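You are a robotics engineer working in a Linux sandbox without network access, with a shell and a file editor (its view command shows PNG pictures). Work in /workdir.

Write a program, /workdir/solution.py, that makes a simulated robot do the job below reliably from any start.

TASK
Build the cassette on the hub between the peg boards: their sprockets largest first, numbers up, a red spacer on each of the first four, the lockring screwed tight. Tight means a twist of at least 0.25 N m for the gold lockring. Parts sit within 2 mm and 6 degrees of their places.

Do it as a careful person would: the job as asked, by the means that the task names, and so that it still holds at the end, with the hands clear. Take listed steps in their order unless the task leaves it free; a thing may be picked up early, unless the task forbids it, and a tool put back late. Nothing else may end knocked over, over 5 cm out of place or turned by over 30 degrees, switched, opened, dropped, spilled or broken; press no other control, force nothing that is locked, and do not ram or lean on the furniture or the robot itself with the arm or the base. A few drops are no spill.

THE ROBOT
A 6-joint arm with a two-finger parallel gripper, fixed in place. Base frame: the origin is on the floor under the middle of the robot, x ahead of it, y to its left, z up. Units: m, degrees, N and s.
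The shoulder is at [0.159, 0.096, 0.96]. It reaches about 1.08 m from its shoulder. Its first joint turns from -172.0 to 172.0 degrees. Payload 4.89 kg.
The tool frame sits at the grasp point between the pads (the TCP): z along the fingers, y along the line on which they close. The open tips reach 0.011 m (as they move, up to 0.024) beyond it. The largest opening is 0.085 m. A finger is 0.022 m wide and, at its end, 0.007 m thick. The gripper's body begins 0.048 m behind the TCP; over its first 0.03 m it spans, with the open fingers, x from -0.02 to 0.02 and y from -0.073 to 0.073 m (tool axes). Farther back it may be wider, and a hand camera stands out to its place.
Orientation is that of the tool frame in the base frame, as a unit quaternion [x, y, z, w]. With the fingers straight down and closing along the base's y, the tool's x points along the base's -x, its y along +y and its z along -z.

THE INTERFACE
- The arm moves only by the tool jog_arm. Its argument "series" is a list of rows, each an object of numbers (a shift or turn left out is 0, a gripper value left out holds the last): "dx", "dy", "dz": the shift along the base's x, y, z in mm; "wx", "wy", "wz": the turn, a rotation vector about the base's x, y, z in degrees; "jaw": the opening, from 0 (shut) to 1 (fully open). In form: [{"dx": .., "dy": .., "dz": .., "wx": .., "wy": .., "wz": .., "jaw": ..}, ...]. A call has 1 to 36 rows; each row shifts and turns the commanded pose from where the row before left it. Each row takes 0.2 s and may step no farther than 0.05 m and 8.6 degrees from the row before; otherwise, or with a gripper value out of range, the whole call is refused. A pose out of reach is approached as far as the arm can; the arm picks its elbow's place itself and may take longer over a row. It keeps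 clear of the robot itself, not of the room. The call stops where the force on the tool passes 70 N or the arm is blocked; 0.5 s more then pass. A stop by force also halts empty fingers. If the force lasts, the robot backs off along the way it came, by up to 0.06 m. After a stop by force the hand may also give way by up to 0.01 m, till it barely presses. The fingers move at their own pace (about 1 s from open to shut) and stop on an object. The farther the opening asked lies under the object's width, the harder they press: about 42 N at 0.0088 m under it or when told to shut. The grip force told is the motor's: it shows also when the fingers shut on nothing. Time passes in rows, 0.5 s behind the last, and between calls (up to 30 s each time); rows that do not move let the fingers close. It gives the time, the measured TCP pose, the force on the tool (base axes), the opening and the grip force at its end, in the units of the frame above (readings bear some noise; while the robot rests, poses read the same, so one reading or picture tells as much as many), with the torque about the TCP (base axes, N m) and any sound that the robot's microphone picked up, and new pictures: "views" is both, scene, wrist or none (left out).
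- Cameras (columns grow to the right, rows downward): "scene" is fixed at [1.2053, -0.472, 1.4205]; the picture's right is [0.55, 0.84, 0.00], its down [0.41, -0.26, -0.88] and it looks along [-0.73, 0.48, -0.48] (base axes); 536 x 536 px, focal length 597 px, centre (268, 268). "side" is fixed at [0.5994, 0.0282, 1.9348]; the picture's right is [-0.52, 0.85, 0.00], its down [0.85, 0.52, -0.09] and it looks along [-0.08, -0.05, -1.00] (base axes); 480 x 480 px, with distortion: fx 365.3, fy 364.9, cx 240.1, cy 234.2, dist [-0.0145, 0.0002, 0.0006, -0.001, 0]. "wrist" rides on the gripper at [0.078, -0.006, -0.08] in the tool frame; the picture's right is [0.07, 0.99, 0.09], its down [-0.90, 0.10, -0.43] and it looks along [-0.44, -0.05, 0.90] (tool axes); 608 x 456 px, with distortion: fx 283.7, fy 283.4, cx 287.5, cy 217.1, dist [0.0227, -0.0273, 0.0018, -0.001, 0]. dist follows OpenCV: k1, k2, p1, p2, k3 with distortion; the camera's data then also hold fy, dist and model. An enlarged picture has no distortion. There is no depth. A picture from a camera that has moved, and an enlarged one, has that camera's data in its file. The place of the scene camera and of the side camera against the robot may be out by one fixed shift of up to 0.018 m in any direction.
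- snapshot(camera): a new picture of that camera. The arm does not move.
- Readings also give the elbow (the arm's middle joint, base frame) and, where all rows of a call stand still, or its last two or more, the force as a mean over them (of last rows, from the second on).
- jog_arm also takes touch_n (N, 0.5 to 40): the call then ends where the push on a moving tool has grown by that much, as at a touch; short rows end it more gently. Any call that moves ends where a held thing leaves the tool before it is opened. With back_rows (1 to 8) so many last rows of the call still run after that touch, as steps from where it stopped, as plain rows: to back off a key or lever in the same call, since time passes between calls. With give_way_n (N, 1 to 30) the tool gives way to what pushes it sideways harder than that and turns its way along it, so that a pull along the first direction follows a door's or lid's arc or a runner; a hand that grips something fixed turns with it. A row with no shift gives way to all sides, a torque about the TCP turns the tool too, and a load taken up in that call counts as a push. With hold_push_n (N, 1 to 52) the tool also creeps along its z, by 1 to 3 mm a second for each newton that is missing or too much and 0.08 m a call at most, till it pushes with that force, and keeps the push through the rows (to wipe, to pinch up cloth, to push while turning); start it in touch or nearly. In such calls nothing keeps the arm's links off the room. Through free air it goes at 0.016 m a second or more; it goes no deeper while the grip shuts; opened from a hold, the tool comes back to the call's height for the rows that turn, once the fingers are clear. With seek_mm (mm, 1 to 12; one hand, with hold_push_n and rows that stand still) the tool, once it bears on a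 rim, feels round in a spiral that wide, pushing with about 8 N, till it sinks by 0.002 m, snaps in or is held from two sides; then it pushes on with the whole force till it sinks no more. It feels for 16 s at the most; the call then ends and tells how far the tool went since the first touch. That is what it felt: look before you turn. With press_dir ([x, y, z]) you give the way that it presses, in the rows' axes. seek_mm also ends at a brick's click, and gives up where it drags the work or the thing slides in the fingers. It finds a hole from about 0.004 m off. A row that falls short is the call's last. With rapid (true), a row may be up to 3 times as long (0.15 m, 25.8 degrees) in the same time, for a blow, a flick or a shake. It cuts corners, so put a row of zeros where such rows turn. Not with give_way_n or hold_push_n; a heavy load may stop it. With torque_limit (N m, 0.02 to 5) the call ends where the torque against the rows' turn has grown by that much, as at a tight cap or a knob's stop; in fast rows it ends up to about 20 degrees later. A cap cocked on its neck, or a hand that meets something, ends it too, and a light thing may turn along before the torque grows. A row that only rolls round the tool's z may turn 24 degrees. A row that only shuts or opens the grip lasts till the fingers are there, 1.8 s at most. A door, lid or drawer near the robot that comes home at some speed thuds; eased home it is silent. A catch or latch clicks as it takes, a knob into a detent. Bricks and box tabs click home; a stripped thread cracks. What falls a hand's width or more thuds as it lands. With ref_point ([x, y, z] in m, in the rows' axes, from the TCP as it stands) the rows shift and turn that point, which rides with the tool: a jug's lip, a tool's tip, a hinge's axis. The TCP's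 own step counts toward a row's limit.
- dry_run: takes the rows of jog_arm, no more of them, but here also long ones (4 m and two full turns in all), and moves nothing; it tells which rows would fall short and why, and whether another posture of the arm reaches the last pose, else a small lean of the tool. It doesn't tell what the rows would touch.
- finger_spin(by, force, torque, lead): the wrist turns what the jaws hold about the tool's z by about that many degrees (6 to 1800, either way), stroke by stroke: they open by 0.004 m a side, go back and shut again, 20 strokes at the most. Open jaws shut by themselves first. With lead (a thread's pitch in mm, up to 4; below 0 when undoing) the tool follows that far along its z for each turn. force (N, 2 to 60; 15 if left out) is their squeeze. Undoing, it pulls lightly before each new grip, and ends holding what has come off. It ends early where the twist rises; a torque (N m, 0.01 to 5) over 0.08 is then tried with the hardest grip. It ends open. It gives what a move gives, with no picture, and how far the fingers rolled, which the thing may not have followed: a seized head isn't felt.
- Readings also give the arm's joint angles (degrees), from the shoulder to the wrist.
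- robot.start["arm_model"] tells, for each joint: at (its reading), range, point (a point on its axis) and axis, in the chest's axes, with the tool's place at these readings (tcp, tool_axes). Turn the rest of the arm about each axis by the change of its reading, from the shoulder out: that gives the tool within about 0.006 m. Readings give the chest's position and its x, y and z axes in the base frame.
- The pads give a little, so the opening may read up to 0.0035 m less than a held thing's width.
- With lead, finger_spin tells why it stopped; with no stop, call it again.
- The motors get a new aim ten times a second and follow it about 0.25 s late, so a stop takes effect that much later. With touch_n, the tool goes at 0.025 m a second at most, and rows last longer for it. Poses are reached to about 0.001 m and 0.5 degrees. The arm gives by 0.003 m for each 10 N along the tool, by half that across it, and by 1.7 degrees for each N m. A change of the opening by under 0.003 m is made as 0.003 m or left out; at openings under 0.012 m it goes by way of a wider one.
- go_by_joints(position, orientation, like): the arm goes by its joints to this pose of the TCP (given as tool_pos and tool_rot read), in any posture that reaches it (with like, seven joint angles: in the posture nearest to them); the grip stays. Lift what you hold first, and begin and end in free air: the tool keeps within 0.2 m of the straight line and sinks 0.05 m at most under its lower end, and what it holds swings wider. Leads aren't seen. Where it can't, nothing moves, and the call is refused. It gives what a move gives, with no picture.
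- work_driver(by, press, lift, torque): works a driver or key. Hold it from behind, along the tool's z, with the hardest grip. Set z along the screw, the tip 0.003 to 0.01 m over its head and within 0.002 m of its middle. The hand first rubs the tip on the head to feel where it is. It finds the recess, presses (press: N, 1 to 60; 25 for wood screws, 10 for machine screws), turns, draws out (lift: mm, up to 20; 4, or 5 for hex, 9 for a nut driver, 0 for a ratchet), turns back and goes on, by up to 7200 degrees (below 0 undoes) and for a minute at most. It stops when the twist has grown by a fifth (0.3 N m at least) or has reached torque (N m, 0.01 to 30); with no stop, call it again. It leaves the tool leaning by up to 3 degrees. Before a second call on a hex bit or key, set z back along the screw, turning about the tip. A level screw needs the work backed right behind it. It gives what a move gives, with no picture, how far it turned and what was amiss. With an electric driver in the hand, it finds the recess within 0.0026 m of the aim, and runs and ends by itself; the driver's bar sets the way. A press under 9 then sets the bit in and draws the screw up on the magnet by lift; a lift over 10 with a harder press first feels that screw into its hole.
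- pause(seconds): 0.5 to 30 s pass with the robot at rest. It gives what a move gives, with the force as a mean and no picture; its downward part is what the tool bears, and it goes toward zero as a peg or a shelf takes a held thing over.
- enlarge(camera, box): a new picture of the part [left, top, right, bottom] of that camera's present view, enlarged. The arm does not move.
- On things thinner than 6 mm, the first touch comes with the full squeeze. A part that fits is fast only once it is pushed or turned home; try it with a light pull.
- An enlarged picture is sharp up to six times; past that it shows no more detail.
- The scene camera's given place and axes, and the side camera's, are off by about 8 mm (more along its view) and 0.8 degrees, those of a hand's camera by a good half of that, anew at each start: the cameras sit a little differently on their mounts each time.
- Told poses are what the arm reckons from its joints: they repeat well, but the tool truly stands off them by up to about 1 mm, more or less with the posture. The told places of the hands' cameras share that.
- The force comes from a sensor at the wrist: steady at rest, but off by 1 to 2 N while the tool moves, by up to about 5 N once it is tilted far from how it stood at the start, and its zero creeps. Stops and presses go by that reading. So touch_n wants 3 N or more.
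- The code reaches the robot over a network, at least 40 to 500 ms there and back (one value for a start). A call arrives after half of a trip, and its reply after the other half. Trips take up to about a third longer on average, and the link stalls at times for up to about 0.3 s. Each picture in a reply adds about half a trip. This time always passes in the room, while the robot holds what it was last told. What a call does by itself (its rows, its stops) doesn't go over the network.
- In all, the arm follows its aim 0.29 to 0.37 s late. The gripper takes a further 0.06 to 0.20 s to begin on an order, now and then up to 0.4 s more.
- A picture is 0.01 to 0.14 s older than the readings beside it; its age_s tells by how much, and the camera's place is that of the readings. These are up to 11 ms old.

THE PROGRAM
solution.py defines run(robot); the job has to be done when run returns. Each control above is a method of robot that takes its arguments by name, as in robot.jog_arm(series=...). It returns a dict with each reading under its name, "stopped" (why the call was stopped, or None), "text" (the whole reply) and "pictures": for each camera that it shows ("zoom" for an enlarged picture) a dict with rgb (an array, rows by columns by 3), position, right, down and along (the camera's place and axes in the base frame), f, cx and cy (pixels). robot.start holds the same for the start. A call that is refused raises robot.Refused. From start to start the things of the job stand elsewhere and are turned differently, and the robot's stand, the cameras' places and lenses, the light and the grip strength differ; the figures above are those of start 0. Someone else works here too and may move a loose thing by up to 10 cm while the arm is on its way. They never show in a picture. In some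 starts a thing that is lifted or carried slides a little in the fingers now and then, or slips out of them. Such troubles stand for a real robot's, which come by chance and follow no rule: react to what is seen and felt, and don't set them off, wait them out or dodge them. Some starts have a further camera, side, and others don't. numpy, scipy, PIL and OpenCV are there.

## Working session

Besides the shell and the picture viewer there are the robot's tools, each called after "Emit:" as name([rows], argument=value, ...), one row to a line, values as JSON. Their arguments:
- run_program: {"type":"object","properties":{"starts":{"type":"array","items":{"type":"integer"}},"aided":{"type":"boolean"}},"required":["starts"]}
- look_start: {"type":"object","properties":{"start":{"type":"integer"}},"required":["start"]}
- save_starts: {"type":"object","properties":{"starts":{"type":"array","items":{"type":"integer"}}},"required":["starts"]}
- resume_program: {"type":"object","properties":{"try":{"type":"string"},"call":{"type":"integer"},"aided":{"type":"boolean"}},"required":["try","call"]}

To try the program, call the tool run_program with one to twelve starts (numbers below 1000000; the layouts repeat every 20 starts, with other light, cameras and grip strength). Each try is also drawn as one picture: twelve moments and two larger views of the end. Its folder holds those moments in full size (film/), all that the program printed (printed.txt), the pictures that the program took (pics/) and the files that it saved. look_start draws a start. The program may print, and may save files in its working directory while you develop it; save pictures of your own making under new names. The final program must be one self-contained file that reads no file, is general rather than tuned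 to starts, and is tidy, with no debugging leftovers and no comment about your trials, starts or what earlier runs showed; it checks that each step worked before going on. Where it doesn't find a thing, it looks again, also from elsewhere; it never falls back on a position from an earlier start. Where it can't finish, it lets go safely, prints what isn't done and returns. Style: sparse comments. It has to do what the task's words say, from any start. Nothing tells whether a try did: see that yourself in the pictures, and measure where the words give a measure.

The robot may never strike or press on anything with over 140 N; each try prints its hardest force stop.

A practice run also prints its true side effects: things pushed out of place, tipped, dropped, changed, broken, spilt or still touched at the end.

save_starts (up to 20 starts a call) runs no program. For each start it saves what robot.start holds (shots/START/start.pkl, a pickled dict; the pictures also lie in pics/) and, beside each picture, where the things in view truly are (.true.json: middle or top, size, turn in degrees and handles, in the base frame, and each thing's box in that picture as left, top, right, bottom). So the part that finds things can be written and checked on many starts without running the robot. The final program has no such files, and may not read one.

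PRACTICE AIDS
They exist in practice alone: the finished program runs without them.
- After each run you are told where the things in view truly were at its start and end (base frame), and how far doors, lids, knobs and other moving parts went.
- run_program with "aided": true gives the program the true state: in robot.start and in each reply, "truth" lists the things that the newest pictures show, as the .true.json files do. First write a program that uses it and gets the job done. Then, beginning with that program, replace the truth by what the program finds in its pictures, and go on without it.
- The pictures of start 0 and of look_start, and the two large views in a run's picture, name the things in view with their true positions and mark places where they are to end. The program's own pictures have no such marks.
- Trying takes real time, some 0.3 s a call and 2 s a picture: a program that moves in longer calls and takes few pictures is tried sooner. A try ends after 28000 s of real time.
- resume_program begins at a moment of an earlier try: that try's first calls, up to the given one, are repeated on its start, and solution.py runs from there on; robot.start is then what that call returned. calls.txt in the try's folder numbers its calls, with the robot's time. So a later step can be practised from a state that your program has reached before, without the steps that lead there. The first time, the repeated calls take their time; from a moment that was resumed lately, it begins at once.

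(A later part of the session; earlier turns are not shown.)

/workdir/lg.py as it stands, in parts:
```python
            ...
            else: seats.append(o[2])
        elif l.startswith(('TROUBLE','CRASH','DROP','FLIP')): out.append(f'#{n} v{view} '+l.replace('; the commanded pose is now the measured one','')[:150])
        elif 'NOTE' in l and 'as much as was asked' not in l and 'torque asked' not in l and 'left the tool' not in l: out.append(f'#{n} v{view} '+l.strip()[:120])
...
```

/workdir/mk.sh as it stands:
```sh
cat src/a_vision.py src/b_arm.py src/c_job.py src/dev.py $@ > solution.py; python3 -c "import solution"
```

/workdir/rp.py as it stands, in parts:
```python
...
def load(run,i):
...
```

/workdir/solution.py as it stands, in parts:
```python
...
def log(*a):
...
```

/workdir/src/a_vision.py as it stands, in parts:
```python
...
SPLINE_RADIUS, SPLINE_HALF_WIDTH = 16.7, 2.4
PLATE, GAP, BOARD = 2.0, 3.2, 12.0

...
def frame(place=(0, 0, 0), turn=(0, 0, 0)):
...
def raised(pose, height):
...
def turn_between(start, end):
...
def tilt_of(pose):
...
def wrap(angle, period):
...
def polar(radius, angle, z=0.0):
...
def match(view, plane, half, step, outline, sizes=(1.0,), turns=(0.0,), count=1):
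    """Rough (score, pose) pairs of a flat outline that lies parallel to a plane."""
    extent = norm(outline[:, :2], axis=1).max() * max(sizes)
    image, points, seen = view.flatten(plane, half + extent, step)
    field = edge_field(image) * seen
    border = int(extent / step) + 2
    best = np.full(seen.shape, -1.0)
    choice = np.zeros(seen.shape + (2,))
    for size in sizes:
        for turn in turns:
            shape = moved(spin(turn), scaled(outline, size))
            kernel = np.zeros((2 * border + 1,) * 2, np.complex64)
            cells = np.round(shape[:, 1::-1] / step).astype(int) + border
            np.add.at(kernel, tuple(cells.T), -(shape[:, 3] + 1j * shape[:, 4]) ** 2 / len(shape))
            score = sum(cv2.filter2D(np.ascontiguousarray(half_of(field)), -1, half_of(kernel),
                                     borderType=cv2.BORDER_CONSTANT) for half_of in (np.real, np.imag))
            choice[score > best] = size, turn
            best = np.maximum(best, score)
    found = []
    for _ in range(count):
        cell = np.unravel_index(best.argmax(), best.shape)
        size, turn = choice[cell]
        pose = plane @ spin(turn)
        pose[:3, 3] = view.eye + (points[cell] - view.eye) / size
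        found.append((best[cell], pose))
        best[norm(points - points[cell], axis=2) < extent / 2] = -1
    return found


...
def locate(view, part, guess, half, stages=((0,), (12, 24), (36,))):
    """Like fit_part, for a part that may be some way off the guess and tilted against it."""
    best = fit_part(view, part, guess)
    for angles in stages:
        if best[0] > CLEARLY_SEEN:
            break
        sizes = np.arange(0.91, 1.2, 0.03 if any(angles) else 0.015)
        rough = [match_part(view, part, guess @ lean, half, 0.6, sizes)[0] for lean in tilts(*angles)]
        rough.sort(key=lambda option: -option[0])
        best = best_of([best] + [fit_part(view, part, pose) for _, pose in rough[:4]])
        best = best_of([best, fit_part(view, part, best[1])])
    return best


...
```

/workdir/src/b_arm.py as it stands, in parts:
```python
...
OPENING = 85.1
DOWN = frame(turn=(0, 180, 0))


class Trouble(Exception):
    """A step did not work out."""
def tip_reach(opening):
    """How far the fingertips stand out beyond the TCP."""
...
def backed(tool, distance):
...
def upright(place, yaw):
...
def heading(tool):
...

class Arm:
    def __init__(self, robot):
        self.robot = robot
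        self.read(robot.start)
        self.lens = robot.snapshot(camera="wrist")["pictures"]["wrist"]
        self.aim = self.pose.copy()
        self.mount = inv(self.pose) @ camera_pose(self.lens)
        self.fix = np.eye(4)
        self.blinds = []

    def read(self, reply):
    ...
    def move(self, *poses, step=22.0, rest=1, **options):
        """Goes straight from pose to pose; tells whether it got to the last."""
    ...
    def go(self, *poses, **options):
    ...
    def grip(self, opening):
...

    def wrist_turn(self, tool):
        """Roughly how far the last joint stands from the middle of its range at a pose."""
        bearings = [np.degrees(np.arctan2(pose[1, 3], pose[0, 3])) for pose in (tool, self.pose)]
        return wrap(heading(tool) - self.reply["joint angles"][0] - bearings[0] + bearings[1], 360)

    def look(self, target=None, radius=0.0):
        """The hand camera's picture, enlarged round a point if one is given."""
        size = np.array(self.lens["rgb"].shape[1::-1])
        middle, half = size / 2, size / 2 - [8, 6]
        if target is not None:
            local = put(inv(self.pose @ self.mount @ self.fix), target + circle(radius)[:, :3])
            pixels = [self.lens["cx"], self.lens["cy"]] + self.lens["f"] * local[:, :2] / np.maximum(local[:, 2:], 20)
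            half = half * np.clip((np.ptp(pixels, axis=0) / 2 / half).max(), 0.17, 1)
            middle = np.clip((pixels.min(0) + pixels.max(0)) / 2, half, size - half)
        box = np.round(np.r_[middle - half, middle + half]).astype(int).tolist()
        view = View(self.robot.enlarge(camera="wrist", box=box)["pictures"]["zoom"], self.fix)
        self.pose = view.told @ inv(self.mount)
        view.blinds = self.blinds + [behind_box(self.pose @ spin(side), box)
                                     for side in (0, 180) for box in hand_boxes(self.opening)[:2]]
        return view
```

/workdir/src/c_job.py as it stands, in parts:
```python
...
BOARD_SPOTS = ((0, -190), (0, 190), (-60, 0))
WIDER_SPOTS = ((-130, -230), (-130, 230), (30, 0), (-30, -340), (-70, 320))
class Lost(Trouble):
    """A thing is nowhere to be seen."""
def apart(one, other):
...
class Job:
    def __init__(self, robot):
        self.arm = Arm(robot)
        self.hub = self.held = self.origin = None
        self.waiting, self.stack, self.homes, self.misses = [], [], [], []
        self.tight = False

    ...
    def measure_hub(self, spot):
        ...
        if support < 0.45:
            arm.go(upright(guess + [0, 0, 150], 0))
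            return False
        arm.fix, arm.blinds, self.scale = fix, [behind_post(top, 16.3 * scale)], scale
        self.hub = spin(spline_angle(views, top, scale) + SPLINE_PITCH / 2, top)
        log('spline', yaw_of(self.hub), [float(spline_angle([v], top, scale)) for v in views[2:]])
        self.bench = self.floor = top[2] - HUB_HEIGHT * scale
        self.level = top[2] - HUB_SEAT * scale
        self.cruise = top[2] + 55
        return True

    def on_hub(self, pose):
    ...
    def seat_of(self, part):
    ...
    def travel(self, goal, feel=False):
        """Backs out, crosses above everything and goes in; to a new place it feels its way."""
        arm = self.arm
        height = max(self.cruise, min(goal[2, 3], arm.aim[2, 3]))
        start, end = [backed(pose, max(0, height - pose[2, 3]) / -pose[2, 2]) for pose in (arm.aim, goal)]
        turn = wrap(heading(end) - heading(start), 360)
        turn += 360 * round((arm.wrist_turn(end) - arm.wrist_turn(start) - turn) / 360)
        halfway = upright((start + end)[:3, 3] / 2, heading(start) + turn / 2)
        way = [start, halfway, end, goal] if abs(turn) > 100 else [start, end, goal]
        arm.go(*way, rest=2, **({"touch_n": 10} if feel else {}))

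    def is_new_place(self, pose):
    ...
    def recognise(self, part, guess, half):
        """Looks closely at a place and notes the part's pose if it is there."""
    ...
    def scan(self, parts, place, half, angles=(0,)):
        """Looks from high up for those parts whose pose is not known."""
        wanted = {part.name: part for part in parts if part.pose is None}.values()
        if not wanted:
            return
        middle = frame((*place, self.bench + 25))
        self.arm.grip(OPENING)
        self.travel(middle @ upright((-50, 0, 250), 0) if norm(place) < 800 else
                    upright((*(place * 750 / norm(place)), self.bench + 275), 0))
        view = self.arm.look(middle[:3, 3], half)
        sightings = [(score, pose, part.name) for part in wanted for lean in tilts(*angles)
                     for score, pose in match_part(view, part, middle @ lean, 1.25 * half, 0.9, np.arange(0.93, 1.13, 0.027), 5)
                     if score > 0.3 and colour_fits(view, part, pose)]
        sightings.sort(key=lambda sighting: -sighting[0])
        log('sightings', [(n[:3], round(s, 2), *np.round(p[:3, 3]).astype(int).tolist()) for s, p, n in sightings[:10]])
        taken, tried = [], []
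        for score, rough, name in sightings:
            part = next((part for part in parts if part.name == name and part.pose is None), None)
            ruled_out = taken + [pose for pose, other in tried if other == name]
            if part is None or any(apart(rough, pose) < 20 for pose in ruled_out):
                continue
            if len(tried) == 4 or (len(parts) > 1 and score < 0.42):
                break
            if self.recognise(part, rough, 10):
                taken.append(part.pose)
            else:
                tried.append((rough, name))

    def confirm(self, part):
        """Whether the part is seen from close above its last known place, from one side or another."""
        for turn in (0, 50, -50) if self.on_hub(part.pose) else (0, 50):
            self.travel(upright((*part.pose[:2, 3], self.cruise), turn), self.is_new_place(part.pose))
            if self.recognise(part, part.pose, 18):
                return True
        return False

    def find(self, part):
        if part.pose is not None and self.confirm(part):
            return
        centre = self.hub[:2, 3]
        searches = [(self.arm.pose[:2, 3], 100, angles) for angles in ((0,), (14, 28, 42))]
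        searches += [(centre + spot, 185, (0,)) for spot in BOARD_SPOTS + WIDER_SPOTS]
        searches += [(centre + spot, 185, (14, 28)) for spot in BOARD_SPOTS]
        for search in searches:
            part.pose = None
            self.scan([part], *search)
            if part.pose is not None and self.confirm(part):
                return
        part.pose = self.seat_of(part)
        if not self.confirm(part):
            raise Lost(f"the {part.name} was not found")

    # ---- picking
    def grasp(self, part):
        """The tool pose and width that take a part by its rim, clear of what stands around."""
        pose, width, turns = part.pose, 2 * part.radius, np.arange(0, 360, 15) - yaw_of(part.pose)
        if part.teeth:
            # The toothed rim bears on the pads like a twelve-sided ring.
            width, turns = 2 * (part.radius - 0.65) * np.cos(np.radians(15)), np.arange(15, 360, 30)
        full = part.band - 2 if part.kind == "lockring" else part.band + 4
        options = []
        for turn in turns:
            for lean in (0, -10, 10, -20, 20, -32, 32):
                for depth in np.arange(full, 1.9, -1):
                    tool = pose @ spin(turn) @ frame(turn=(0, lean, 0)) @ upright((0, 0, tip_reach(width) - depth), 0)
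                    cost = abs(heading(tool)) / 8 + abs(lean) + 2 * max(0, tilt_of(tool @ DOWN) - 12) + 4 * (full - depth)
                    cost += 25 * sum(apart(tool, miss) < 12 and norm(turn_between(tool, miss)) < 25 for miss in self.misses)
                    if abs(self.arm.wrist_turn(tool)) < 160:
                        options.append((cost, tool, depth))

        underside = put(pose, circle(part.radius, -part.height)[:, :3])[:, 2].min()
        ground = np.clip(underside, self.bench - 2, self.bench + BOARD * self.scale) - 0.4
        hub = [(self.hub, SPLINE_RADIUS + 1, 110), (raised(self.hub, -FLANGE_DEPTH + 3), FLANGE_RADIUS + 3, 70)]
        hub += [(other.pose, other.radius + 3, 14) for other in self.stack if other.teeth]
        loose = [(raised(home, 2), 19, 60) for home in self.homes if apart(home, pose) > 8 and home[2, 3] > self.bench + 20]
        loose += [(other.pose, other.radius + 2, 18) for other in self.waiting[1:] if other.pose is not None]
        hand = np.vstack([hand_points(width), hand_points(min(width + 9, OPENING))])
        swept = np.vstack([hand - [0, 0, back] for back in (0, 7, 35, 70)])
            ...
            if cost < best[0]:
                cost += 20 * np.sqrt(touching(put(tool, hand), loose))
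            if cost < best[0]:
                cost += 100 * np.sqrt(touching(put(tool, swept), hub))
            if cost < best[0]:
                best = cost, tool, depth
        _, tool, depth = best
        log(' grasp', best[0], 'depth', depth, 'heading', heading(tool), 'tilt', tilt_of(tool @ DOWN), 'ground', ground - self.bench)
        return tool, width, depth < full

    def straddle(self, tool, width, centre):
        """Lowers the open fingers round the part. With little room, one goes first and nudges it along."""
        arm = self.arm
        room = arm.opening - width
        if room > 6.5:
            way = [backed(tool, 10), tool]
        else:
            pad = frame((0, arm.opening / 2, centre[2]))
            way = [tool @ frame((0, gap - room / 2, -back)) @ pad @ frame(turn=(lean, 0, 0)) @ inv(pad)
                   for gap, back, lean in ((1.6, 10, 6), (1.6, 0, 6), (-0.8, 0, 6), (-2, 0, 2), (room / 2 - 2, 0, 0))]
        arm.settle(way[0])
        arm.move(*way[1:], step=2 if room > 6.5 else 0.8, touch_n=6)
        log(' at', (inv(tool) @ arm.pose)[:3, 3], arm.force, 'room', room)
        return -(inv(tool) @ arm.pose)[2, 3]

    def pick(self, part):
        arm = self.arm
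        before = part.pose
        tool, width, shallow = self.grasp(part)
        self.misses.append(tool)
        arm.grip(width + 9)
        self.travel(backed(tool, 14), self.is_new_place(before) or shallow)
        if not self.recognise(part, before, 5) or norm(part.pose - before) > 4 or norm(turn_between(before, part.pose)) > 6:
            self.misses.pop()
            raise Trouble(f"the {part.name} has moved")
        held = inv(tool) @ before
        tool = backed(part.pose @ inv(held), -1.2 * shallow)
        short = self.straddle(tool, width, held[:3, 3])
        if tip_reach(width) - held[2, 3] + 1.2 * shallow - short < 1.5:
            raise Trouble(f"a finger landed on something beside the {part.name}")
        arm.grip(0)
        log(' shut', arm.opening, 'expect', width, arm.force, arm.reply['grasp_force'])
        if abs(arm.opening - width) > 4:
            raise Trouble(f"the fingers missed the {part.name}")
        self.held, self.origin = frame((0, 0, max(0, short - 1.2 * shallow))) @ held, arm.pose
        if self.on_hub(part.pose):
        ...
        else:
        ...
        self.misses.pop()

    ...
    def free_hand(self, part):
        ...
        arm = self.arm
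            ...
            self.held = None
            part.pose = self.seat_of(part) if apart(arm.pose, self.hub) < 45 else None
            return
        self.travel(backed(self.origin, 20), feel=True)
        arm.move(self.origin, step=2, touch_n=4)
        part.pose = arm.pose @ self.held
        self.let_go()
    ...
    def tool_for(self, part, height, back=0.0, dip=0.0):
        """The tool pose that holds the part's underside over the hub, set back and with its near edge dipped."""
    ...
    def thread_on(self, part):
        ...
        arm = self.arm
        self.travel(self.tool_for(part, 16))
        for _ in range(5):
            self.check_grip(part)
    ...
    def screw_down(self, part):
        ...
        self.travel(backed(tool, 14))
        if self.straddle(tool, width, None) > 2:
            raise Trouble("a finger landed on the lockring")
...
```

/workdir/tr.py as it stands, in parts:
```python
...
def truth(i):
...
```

```bash
cd /workdir && python3 -c "
import pickle,numpy as np
for i in range(0,40,3):
    s=pickle.load(open(f'shots/{i}/start.pkl','rb'))
    m=s['arm_model']
    print(i,s['tool_pos'],s['tool_rot'],s['joint angles'],s['chest position'],m['point'][0])
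"; cat tr.py; python3 -c "
from tr import truth
for t in truth(5): print(t)
" | cut -c1-220 | head -30
```

```text
0 [0.4568, -0.2177, 1.2539] [0.0, 1.0, 0.0, 0.0] [-46.0, -5.8, 0.0, 79.1, 73.2, 90.0, -46.0] [0.0001, 0.0001, 0.9599] [0.06, 0.0, 0.0]
3 [0.5578, 0.1001, 1.197] [0.0, 1.0, 0.001, 0.001] [-4.0, 0.1, 0.0, 82.0, 82.2, 89.9, -4.0] [0.0, -0.0, 0.96] [0.06, 0.0, 0.0]
6 [0.4097, -0.2804, 1.1771] [0.0, 1.0, 0.0, 0.001] [-56.2, -8.5, 0.0, 92.8, 84.4, 89.9, -56.1] [0.0001, 0.0002, 0.96] [0.06, 0.0, 0.0]
9 [0.5106, 0.0257, 1.2088] [-0.001, 1.0, 0.0, 0.0] [-14.0, -7.4, 0.0, 87.2, 79.8, 90.0, -14.1] [-0.0, 0.0, 0.96] [0.06, 0.0, 0.0]
12 [0.4615, 0.1091, 1.2624] [0.0, 1.0, 0.0, 0.001] [-3.6, -10.6, 0.0, 81.8, 71.3, 90.0, -3.6] [-0.0, 0.0001, 0.9599] [0.06, 0.0, 0.0]
15 [0.3892, -0.2708, 1.2529] [0.0, 1.0, 0.0, 0.0] [-57.8, -9.5, 0.0, 82.3, 72.9, 90.0, -57.8] [0.0001, -0.0001, 0.9602] [0.06, 0.0, 0.0]
18 [0.3908, -0.4017, 1.1864] [0.0, 1.0, 0.0, 0.0] [-65.5, 1.8, 0.0, 81.8, 83.6, 90.0, -65.5] [-0.0001, -0.0002, 0.96] [0.06, 0.0, 0.0]
21 [0.5345, -0.0457, 1.1864] [0.0, 1.0, 0.0, 0.0] [-21.8, -4.3, 0.0, 87.8, 83.5, 90.0, -21.8] [0.0001, -0.0, 0.9598] [0.06, 0.0, 0.0]
24 [0.6055, -0.0074, 1.1709] [0.0, 1.0, 0.0, 0.0] [-15.0, 5.1, 0.0, 80.6, 85.7, 90.0, -15.0] [0.0, 0.0, 0.96] [0.06, 0.0, 0.0]
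27 [0.4506, 0.3331, 1.1646] [0.0, 1.0, 0.0, 0.0] [25.3, 0.6, 0.0, 86.3, 86.8, 90.0, 25.3] [0.0001, -0.0, 0.96] [0.06, 0.0, 0.0]
30 [0.5363, -0.1629, 1.2013] [0.001, 1.0, 0.0, 0.0] [-34.3, -0.3, 0.0, 81.8, 81.5, 90.0, -34.3] [0.0002, 0.0001, 0.9601] [0.06, 0.0, 0.0]
33 [0.3675, -0.2665, 1.2399] [0.0, 1.0, -0.001, 0.001] [-60.2, -12.7, 0.0, 86.8, 74.3, 90.0, -60.2] [0.0001, -0.0001, 0.9599] [0.06, 0.0, 0.0]
36 [0.4327, 0.1127, 1.2318] [0.0, 1.0, 0.0, 0.0] [-3.3, -15.4, 0.0, 90.0, 74.7, 90.0, -3.3] [-0.0001, -0.0002, 0.9599] [0.06, 0.0, 0.0]
39 [0.4798, 0.0912, 1.1927] [-0.001, 1.0, -0.001, 0.001] [-5.9, -10.9, 0.0, 92.5, 81.7, 90.1, -6.0] [-0.0001, -0.0002, 0.9601] [0.06, 0.0, 0.0]
import json,glob,sys
def truth(i):
    out={}
    for f in glob.glob(f'shots/{i}/pics/*.true.json'):
        for t in json.load(open(f))['things']:
            out[(t['name'],tuple(t['centre']))]=t
    return list(out.values())
if __name__=='__main__':
  for i in map(int,sys.argv[1:]):
    print('==',i)
    for t in sorted(truth(i),key=lambda t:t['name']):
        print(t['name'][:22].ljust(22),t['centre'],t['size'],t['yaw'],t['tilt'],t['foot_top_z'],{k:v for k,v in t.items() if k not in('name','centre','size','yaw','tilt','foot_top_z','box')} or '')
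{'name': 'twenty-one tooth sprocket', 'centre': [0.797, -0.444, 0.937], 'size': [0.083, 0.083, 0.002], 'yaw': -89.0, 'tilt': 0, 'foot_top_z': [0.936, 0.938], 'box': [433, 362, 496, 394]}
{'name': 'red cassette spacer', 'centre': [0.627, 0.004, 0.912], 'size': [0.04, 0.04, 0.003], 'yaw': 90.0, 'tilt': 0, 'foot_top_z': [0.91, 0.913], 'box': [208, 304, 229, 314]}
{'name': 'nineteen tooth sprocket', 'centre': [0.718, 0.161, 0.937], 'size': [0.075, 0.075, 0.002], 'yaw': -112.0, 'tilt': 0, 'foot_top_z': [0.936, 0.938], 'box': [207, 260, 241, 272]}
{'name': 'red cassette spacer', 'centre': [0.694, -0.424, 0.912], 'size': [0.04, 0.04, 0.003], 'yaw': -81.0, 'tilt': 0, 'foot_top_z': [0.91, 0.913], 'box': [382, 398, 413, 417]}
{'name': 'seventeen tooth sprocket', 'centre': [0.73, 0.037, 0.911], 'size': [0.067, 0.067, 0.002], 'yaw': -98.0, 'tilt': 0, 'foot_top_z': [0.91, 0.912], 'box': [240, 287, 272, 300]}
{'name': 'red cassette spacer', 'centre': [0.714, -0.269, 0.912], 'size': [0.04, 0.04, 0.003], 'yaw': -113.0, 'tilt': 0, 'foot_top_z': [0.91, 0.913], 'box': [327, 350, 353, 364]}
{'name': 'fifteen tooth sprocket', 'centre': [0.818, -0.314, 0.911], 'size': [0.06, 0.06, 0.002], 'yaw': 108.0, 'tilt': 0, 'foot_top_z': [0.91, 0.912], 'box': [389, 344, 428, 362]}
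{'name': 'red cassette spacer', 'centre': [0.708, -0.344, 0.912], 'size': [0.04, 0.04, 0.003], 'yaw': -87.0, 'tilt': 0, 'foot_top_z': [0.91, 0.913], 'box': [354, 371, 382, 387]}
{'name': 'thirteen tooth sprocket', 'centre': [0.618, 0.154, 0.911], 'size': [0.052, 0.052, 0.002], 'yaw': -89.0, 'tilt': 0, 'foot_top_z': [0.91, 0.912], 'box': [172, 281, 196, 291]}
{'name': 'eleven tooth sprocket', 'centre': [0.625, 0.079, 0.913], 'size': [0.044, 0.044, 0.005], 'yaw': -93.0, 'tilt': 0, 'foot_top_z': [0.91, 0.915], 'box': [190, 291, 212, 301]}
{'name': 'gold lockring', 'centre': [0.659, -0.111, 0.898], 'size': [0.038, 0.038, 0.017], 'yaw': 110.0, 'tilt': 0, 'foot_top_z': [0.889, 0.906], 'box': [251, 326, 272, 341]}
```

```bash
cd /workdir && python3 - <<'EOF'
import re
def sub(path, old, new):
    s=open(path).read()
    assert s.count(old)==1,(path,old,s.count(old))
    open(path,'w').write(s.replace(old,new))
open('ed.py','w').write('''def sub(path, old, new):
    path = {'v': 'src/a_vision.py', 'a': 'src/b_arm.py', 'j': 'src/c_job.py'}.get(path, path)
    s=open(path).read()
    assert s.count(old)==1,(path,old,s.count(old))
    open(path,'w').write(s.replace(old,new))
''')
from ed import sub
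sub('v','PLATE, GAP, BOARD = 2.0, 3.2, 12.0','PLATE, GAP, BOARD, TALL_PEG = 2.0, 3.2, 8.0, 53.0')
sub('a','''class Arm:
''','''def posture(tool):
    """For a tool pose: by how much it overstretches the arm, and the angle of the last joint."""
    wrist = backed(tool, WRIST_BACK)[:3, 3] - FIRST_JOINT
    bearing = np.arctan2(wrist[1], wrist[0]) - np.arcsin(min(1, WRIST_ASIDE / norm(wrist[:2])))
    aside = polar(1, np.degrees(bearing) + 90)
    link = np.cross(tool[:3, 2], aside)
    link /= norm(link)
    excess = norm(wrist - WRIST_ASIDE * aside - WRIST_LINK * link) - STRETCH
    return excess, np.degrees(np.arctan2(link @ tool[:3, 1], -link @ tool[:3, 0]))


def within_reach(tool):
    inward = (FIRST_JOINT - tool[:3, 3]) * [1, 1, 0]
    return frame(inward / norm(inward) * 1.2 * max(0, posture(tool)[0])) @ tool


class Arm:
''')
sub('a','''DOWN = frame(turn=(0, 180, 0))
''','''DOWN = frame(turn=(0, 180, 0))
FIRST_JOINT = np.array([60.0, 0.0, 960.0])
WRIST_BACK, WRIST_ASIDE, WRIST_LINK, STRETCH = 242.0, 134.0, 100.0, 806.0
''')
s=open('src/b_arm.py').read()
i=s.index('    def wrist_turn'); j=s.index('    def look')
open('src/b_arm.py','w').write(s[:i]+s[j:])
sub('j','''        start, end = [backed(pose, max(0, height - pose[2, 3]) / -pose[2, 2]) for pose in (arm.aim, goal)]
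        turn = wrap(heading(end) - heading(start), 360)
        turn += 360 * round((arm.wrist_turn(end) - arm.wrist_turn(start) - turn) / 360)
        halfway = upright((start + end)[:3, 3] / 2, heading(start) + turn / 2)
        way = [start, halfway, end, goal] if abs(turn) > 100 else [start, end, goal]
        arm.go(*way, rest=2, **({"touch_n": 10} if feel else {}))
''','''        out, into = [backed(pose, np.clip((height - pose[2, 3]) / -pose[2, 2], 0, 80)) for pose in (arm.aim, goal)]
        start, end = [raised(pose, max(0, height - pose[2, 3])) for pose in (out, into)]
        turn = wrap(heading(end) - heading(start), 360)
        turn += 360 * round((posture(start)[1] - posture(end)[1] - turn) / 360)
        halfway = [upright((start + end)[:3, 3] / 2, heading(start) + turn / 2)] * int(abs(turn) > 100)
        way = [within_reach(pose) for pose in (out, start, *halfway, end, into, goal)]
        arm.go(*way, rest=2, **({"touch_n": 10} if feel else {}))

    def carry(self, goal):
        """Brings a part to the hub, low over the pegs as far as it can."""
        start, distance = self.arm.aim, apart(self.arm.aim, goal)
        if norm(turn_between(start, goal)[:2]) > 5 or distance < 70:
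            return self.travel(goal)
        low = max(start[2, 3], self.bench + TALL_PEG * self.scale + tip_reach(self.arm.opening) + 16)
        stops = [(distance, low), (150, low), (110, goal[2, 3])] if distance > 150 else [(distance, goal[2, 3])]
        way = [frame((*(goal - start)[:2, 3] * (1 - left / distance), z - start[2, 3])) @ start for left, z in stops]
        self.arm.go(*map(within_reach, way), goal, rest=2)
''')
sub('j','''        full = part.band - 2 if part.kind == "lockring" else part.band + 4
''','''        overhang = np.clip(self.hub[2, 3] - self.floor - 5.3, 4.5, 9)
        full = part.band - 2 if part.kind == "lockring" else part.band + overhang
''')
sub('j','''                    cost = abs(heading(tool)) / 8 + abs(lean) + 2 * max(0, tilt_of(tool @ DOWN) - 12) + 4 * (full - depth)
''','''                    excess, wrist_turn = posture(backed(tool, depth + 8))
                    cost = abs(heading(tool)) / 8 + abs(lean) + 2 * max(0, tilt_of(tool @ DOWN) - 12) + 4 * (full - depth)
''')
sub('j','''                    if abs(self.arm.wrist_turn(tool)) < 160:
                        options.append((cost, tool, depth))
''','''                    if abs(wrist_turn) < 160:
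                        options.append((cost + 10 * max(0, excess), tool, depth))
''')
sub('j','''        return tool, width, depth < full

    def straddle(self, tool, width, centre):
''','''        return tool, width, depth, depth < full

    def straddle(self, tool, width, depth):
''')
sub('j','''            way = [backed(tool, 10), tool]
        else:
            pad = frame((0, arm.opening / 2, centre[2]))
            way = [tool @ frame((0, gap - room / 2, -back)) @ pad @ frame(turn=(lean, 0, 0)) @ inv(pad)
                   for gap, back, lean in ((1.6, 10, 6), (1.6, 0, 6), (-0.8, 0, 6), (-2, 0, 2), (room / 2 - 2, 0, 0))]
''','''            way = [backed(tool, depth + 4), tool]
        else:
            first = min(depth, 6)
            pad = frame((0, arm.opening / 2, tip_reach(width) - first))
            steps = [(1.6, -4, 6), (1.6, first, 6), (-0.8, first, 6), (-2, first, 2), (room / 2 - 2, first, 0), (room / 2 - 2, depth, 0)]
            way = [tool @ frame((0, gap - room / 2, sunk - depth)) @ pad @ frame(turn=(lean, 0, 0)) @ inv(pad)
                   for gap, sunk, lean in steps]
''')
sub('j','''        tool, width, shallow = self.grasp(part)''','''        tool, width, depth, shallow = self.grasp(part)''')
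sub('j','''        self.travel(backed(tool, 14), self.is_new_place(before) or shallow)''','''        self.travel(backed(tool, depth + 8), self.is_new_place(before) or shallow)''')
sub('j','''        short = self.straddle(tool, width, held[:3, 3])
        if tip_reach(width) - held[2, 3] + 1.2 * shallow - short < 1.5:''','''        short = self.straddle(tool, width, depth + 1.2 * shallow)
        if depth + 1.2 * shallow - short < 1.5:''')
sub('j','''        if self.straddle(tool, width, None) > 2:''','''        if self.straddle(tool, width, part.band - 3) > 2:''')
sub('j','''        self.travel(self.tool_for(part, 16))
''','''        self.carry(self.tool_for(part, 17))
''')
sub('j','''            part.pose = self.seat_of(part) if apart(arm.pose, self.hub) < 45 else None
            return
        self.travel(backed(self.origin, 20), feel=True)
        arm.move(self.origin, step=2, touch_n=4)
''','''            part.pose, self.lost_near = None, (arm.pose + self.origin)[:2, 3] / 2
            return
        try:
            self.travel(backed(self.origin, 20), feel=True)
            arm.move(self.origin, step=2, touch_n=4)
        except Trouble:
            arm.move(raised(arm.aim, self.bench - arm.aim[2, 3]), step=4, touch_n=4)
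''')
sub('j','''        if part.pose is not None and self.confirm(part):
            return
        centre = self.hub[:2, 3]
        searches = [(self.arm.pose[:2, 3], 100, angles) for angles in ((0,), (14, 28, 42))]
        searches += [(centre + spot, 185, (0,)) for spot in BOARD_SPOTS + WIDER_SPOTS]
        searches += [(centre + spot, 185, (14, 28)) for spot in BOARD_SPOTS]
        for search in searches:
            part.pose = None
            self.scan([part], *search)
            if part.pose is not None and self.confirm(part):
                return
        part.pose = self.seat_of(part)
        if not self.confirm(part):
            raise Lost(f"the {part.name} was not found")
''','''        if part.pose is not None:
            self.lost_near = part.pose[:2, 3]
            if self.confirm(part):
                return
        log('SEARCH', part.name)
        self.arm.grip(OPENING)
        part.pose = self.seat_of(part)
        if self.confirm(part, (0,)):
            return
        centre = self.hub[:2, 3]
        searches = [(self.lost_near, 130, angles) for angles in ((0, 14), (28, 42))]
        searches += [(centre + spot, 185, (0,)) for spot in BOARD_SPOTS + WIDER_SPOTS]
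        searches += [(centre + spot, 185, (14, 28)) for spot in BOARD_SPOTS]
        for search in searches:
            part.pose = None
            self.scan([part], *search)
            if part.pose is not None and self.confirm(part):
                return
        raise Lost(f"the {part.name} was not found")
''')
sub('j','''    def confirm(self, part):''','''    def confirm(self, part, turns=(0, 50, -50)):''')
sub('j','''        for turn in (0, 50, -50) if self.on_hub(part.pose) else (0, 50):''','''        for turn in turns:''')
sub('j','''        taken, tried = [], []
        for score, rough, name in sightings:
            part = next((part for part in parts if part.name == name and part.pose is None), None)
            ruled_out = taken + [pose for pose, other in tried if other == name]
            if part is None or any(apart(rough, pose) < 20 for pose in ruled_out):
                continue
''','''        tried = []
        for score, rough, name in sightings:
            part = next((part for part in parts if part.name == name and part.pose is None), None)
            ruled_out = [other.pose for other in self.waiting if other.pose is not None and (other in parts or other.name == name)]
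            ruled_out += [pose for pose, other in tried if other == name]
            if part is None or any(apart(rough, pose) < 12 for pose in ruled_out):
                continue
''')
sub('j','''            if self.recognise(part, rough, 10):
                taken.append(part.pose)
            else:
                tried.append((rough, name))
''','''            if not self.recognise(part, rough, 10):
                tried.append((rough, name))
''')
sub('j','''        self.hub = self.held = self.origin = None
''','''        self.hub = self.held = self.origin = self.lost_near = None
''')
sub('j','''        self.cruise = top[2] + 55
''','''        self.cruise, self.lost_near = top[2] + 55, top[:2]
''')
sub('v','''guess @ lean, half, 0.6, sizes)''','''guess @ lean, half, 0.8 if any(angles) else 0.6, sizes)''')
sub('lg.py',"'DROP','FLIP'","'DROP','FLIP','SEARCH'")
EOF
sh mk.sh && python3 -c "
from solution import *
print(posture(upright((456.8,-217.7,1253.9),0)), posture(upright((456.8,-217.7,1253.9),20)), posture(upright((797,-444,1040),0)),posture(within_reach(upright((797,-444,1140),0))))"
```

```text
(-175.43251019007255, -45.9725756215355) (-175.43251019007255, -65.9725756215355) (10.119332961895907, -40.02624086361019) (-2.6005738266990193, -40.7700620221737)
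```

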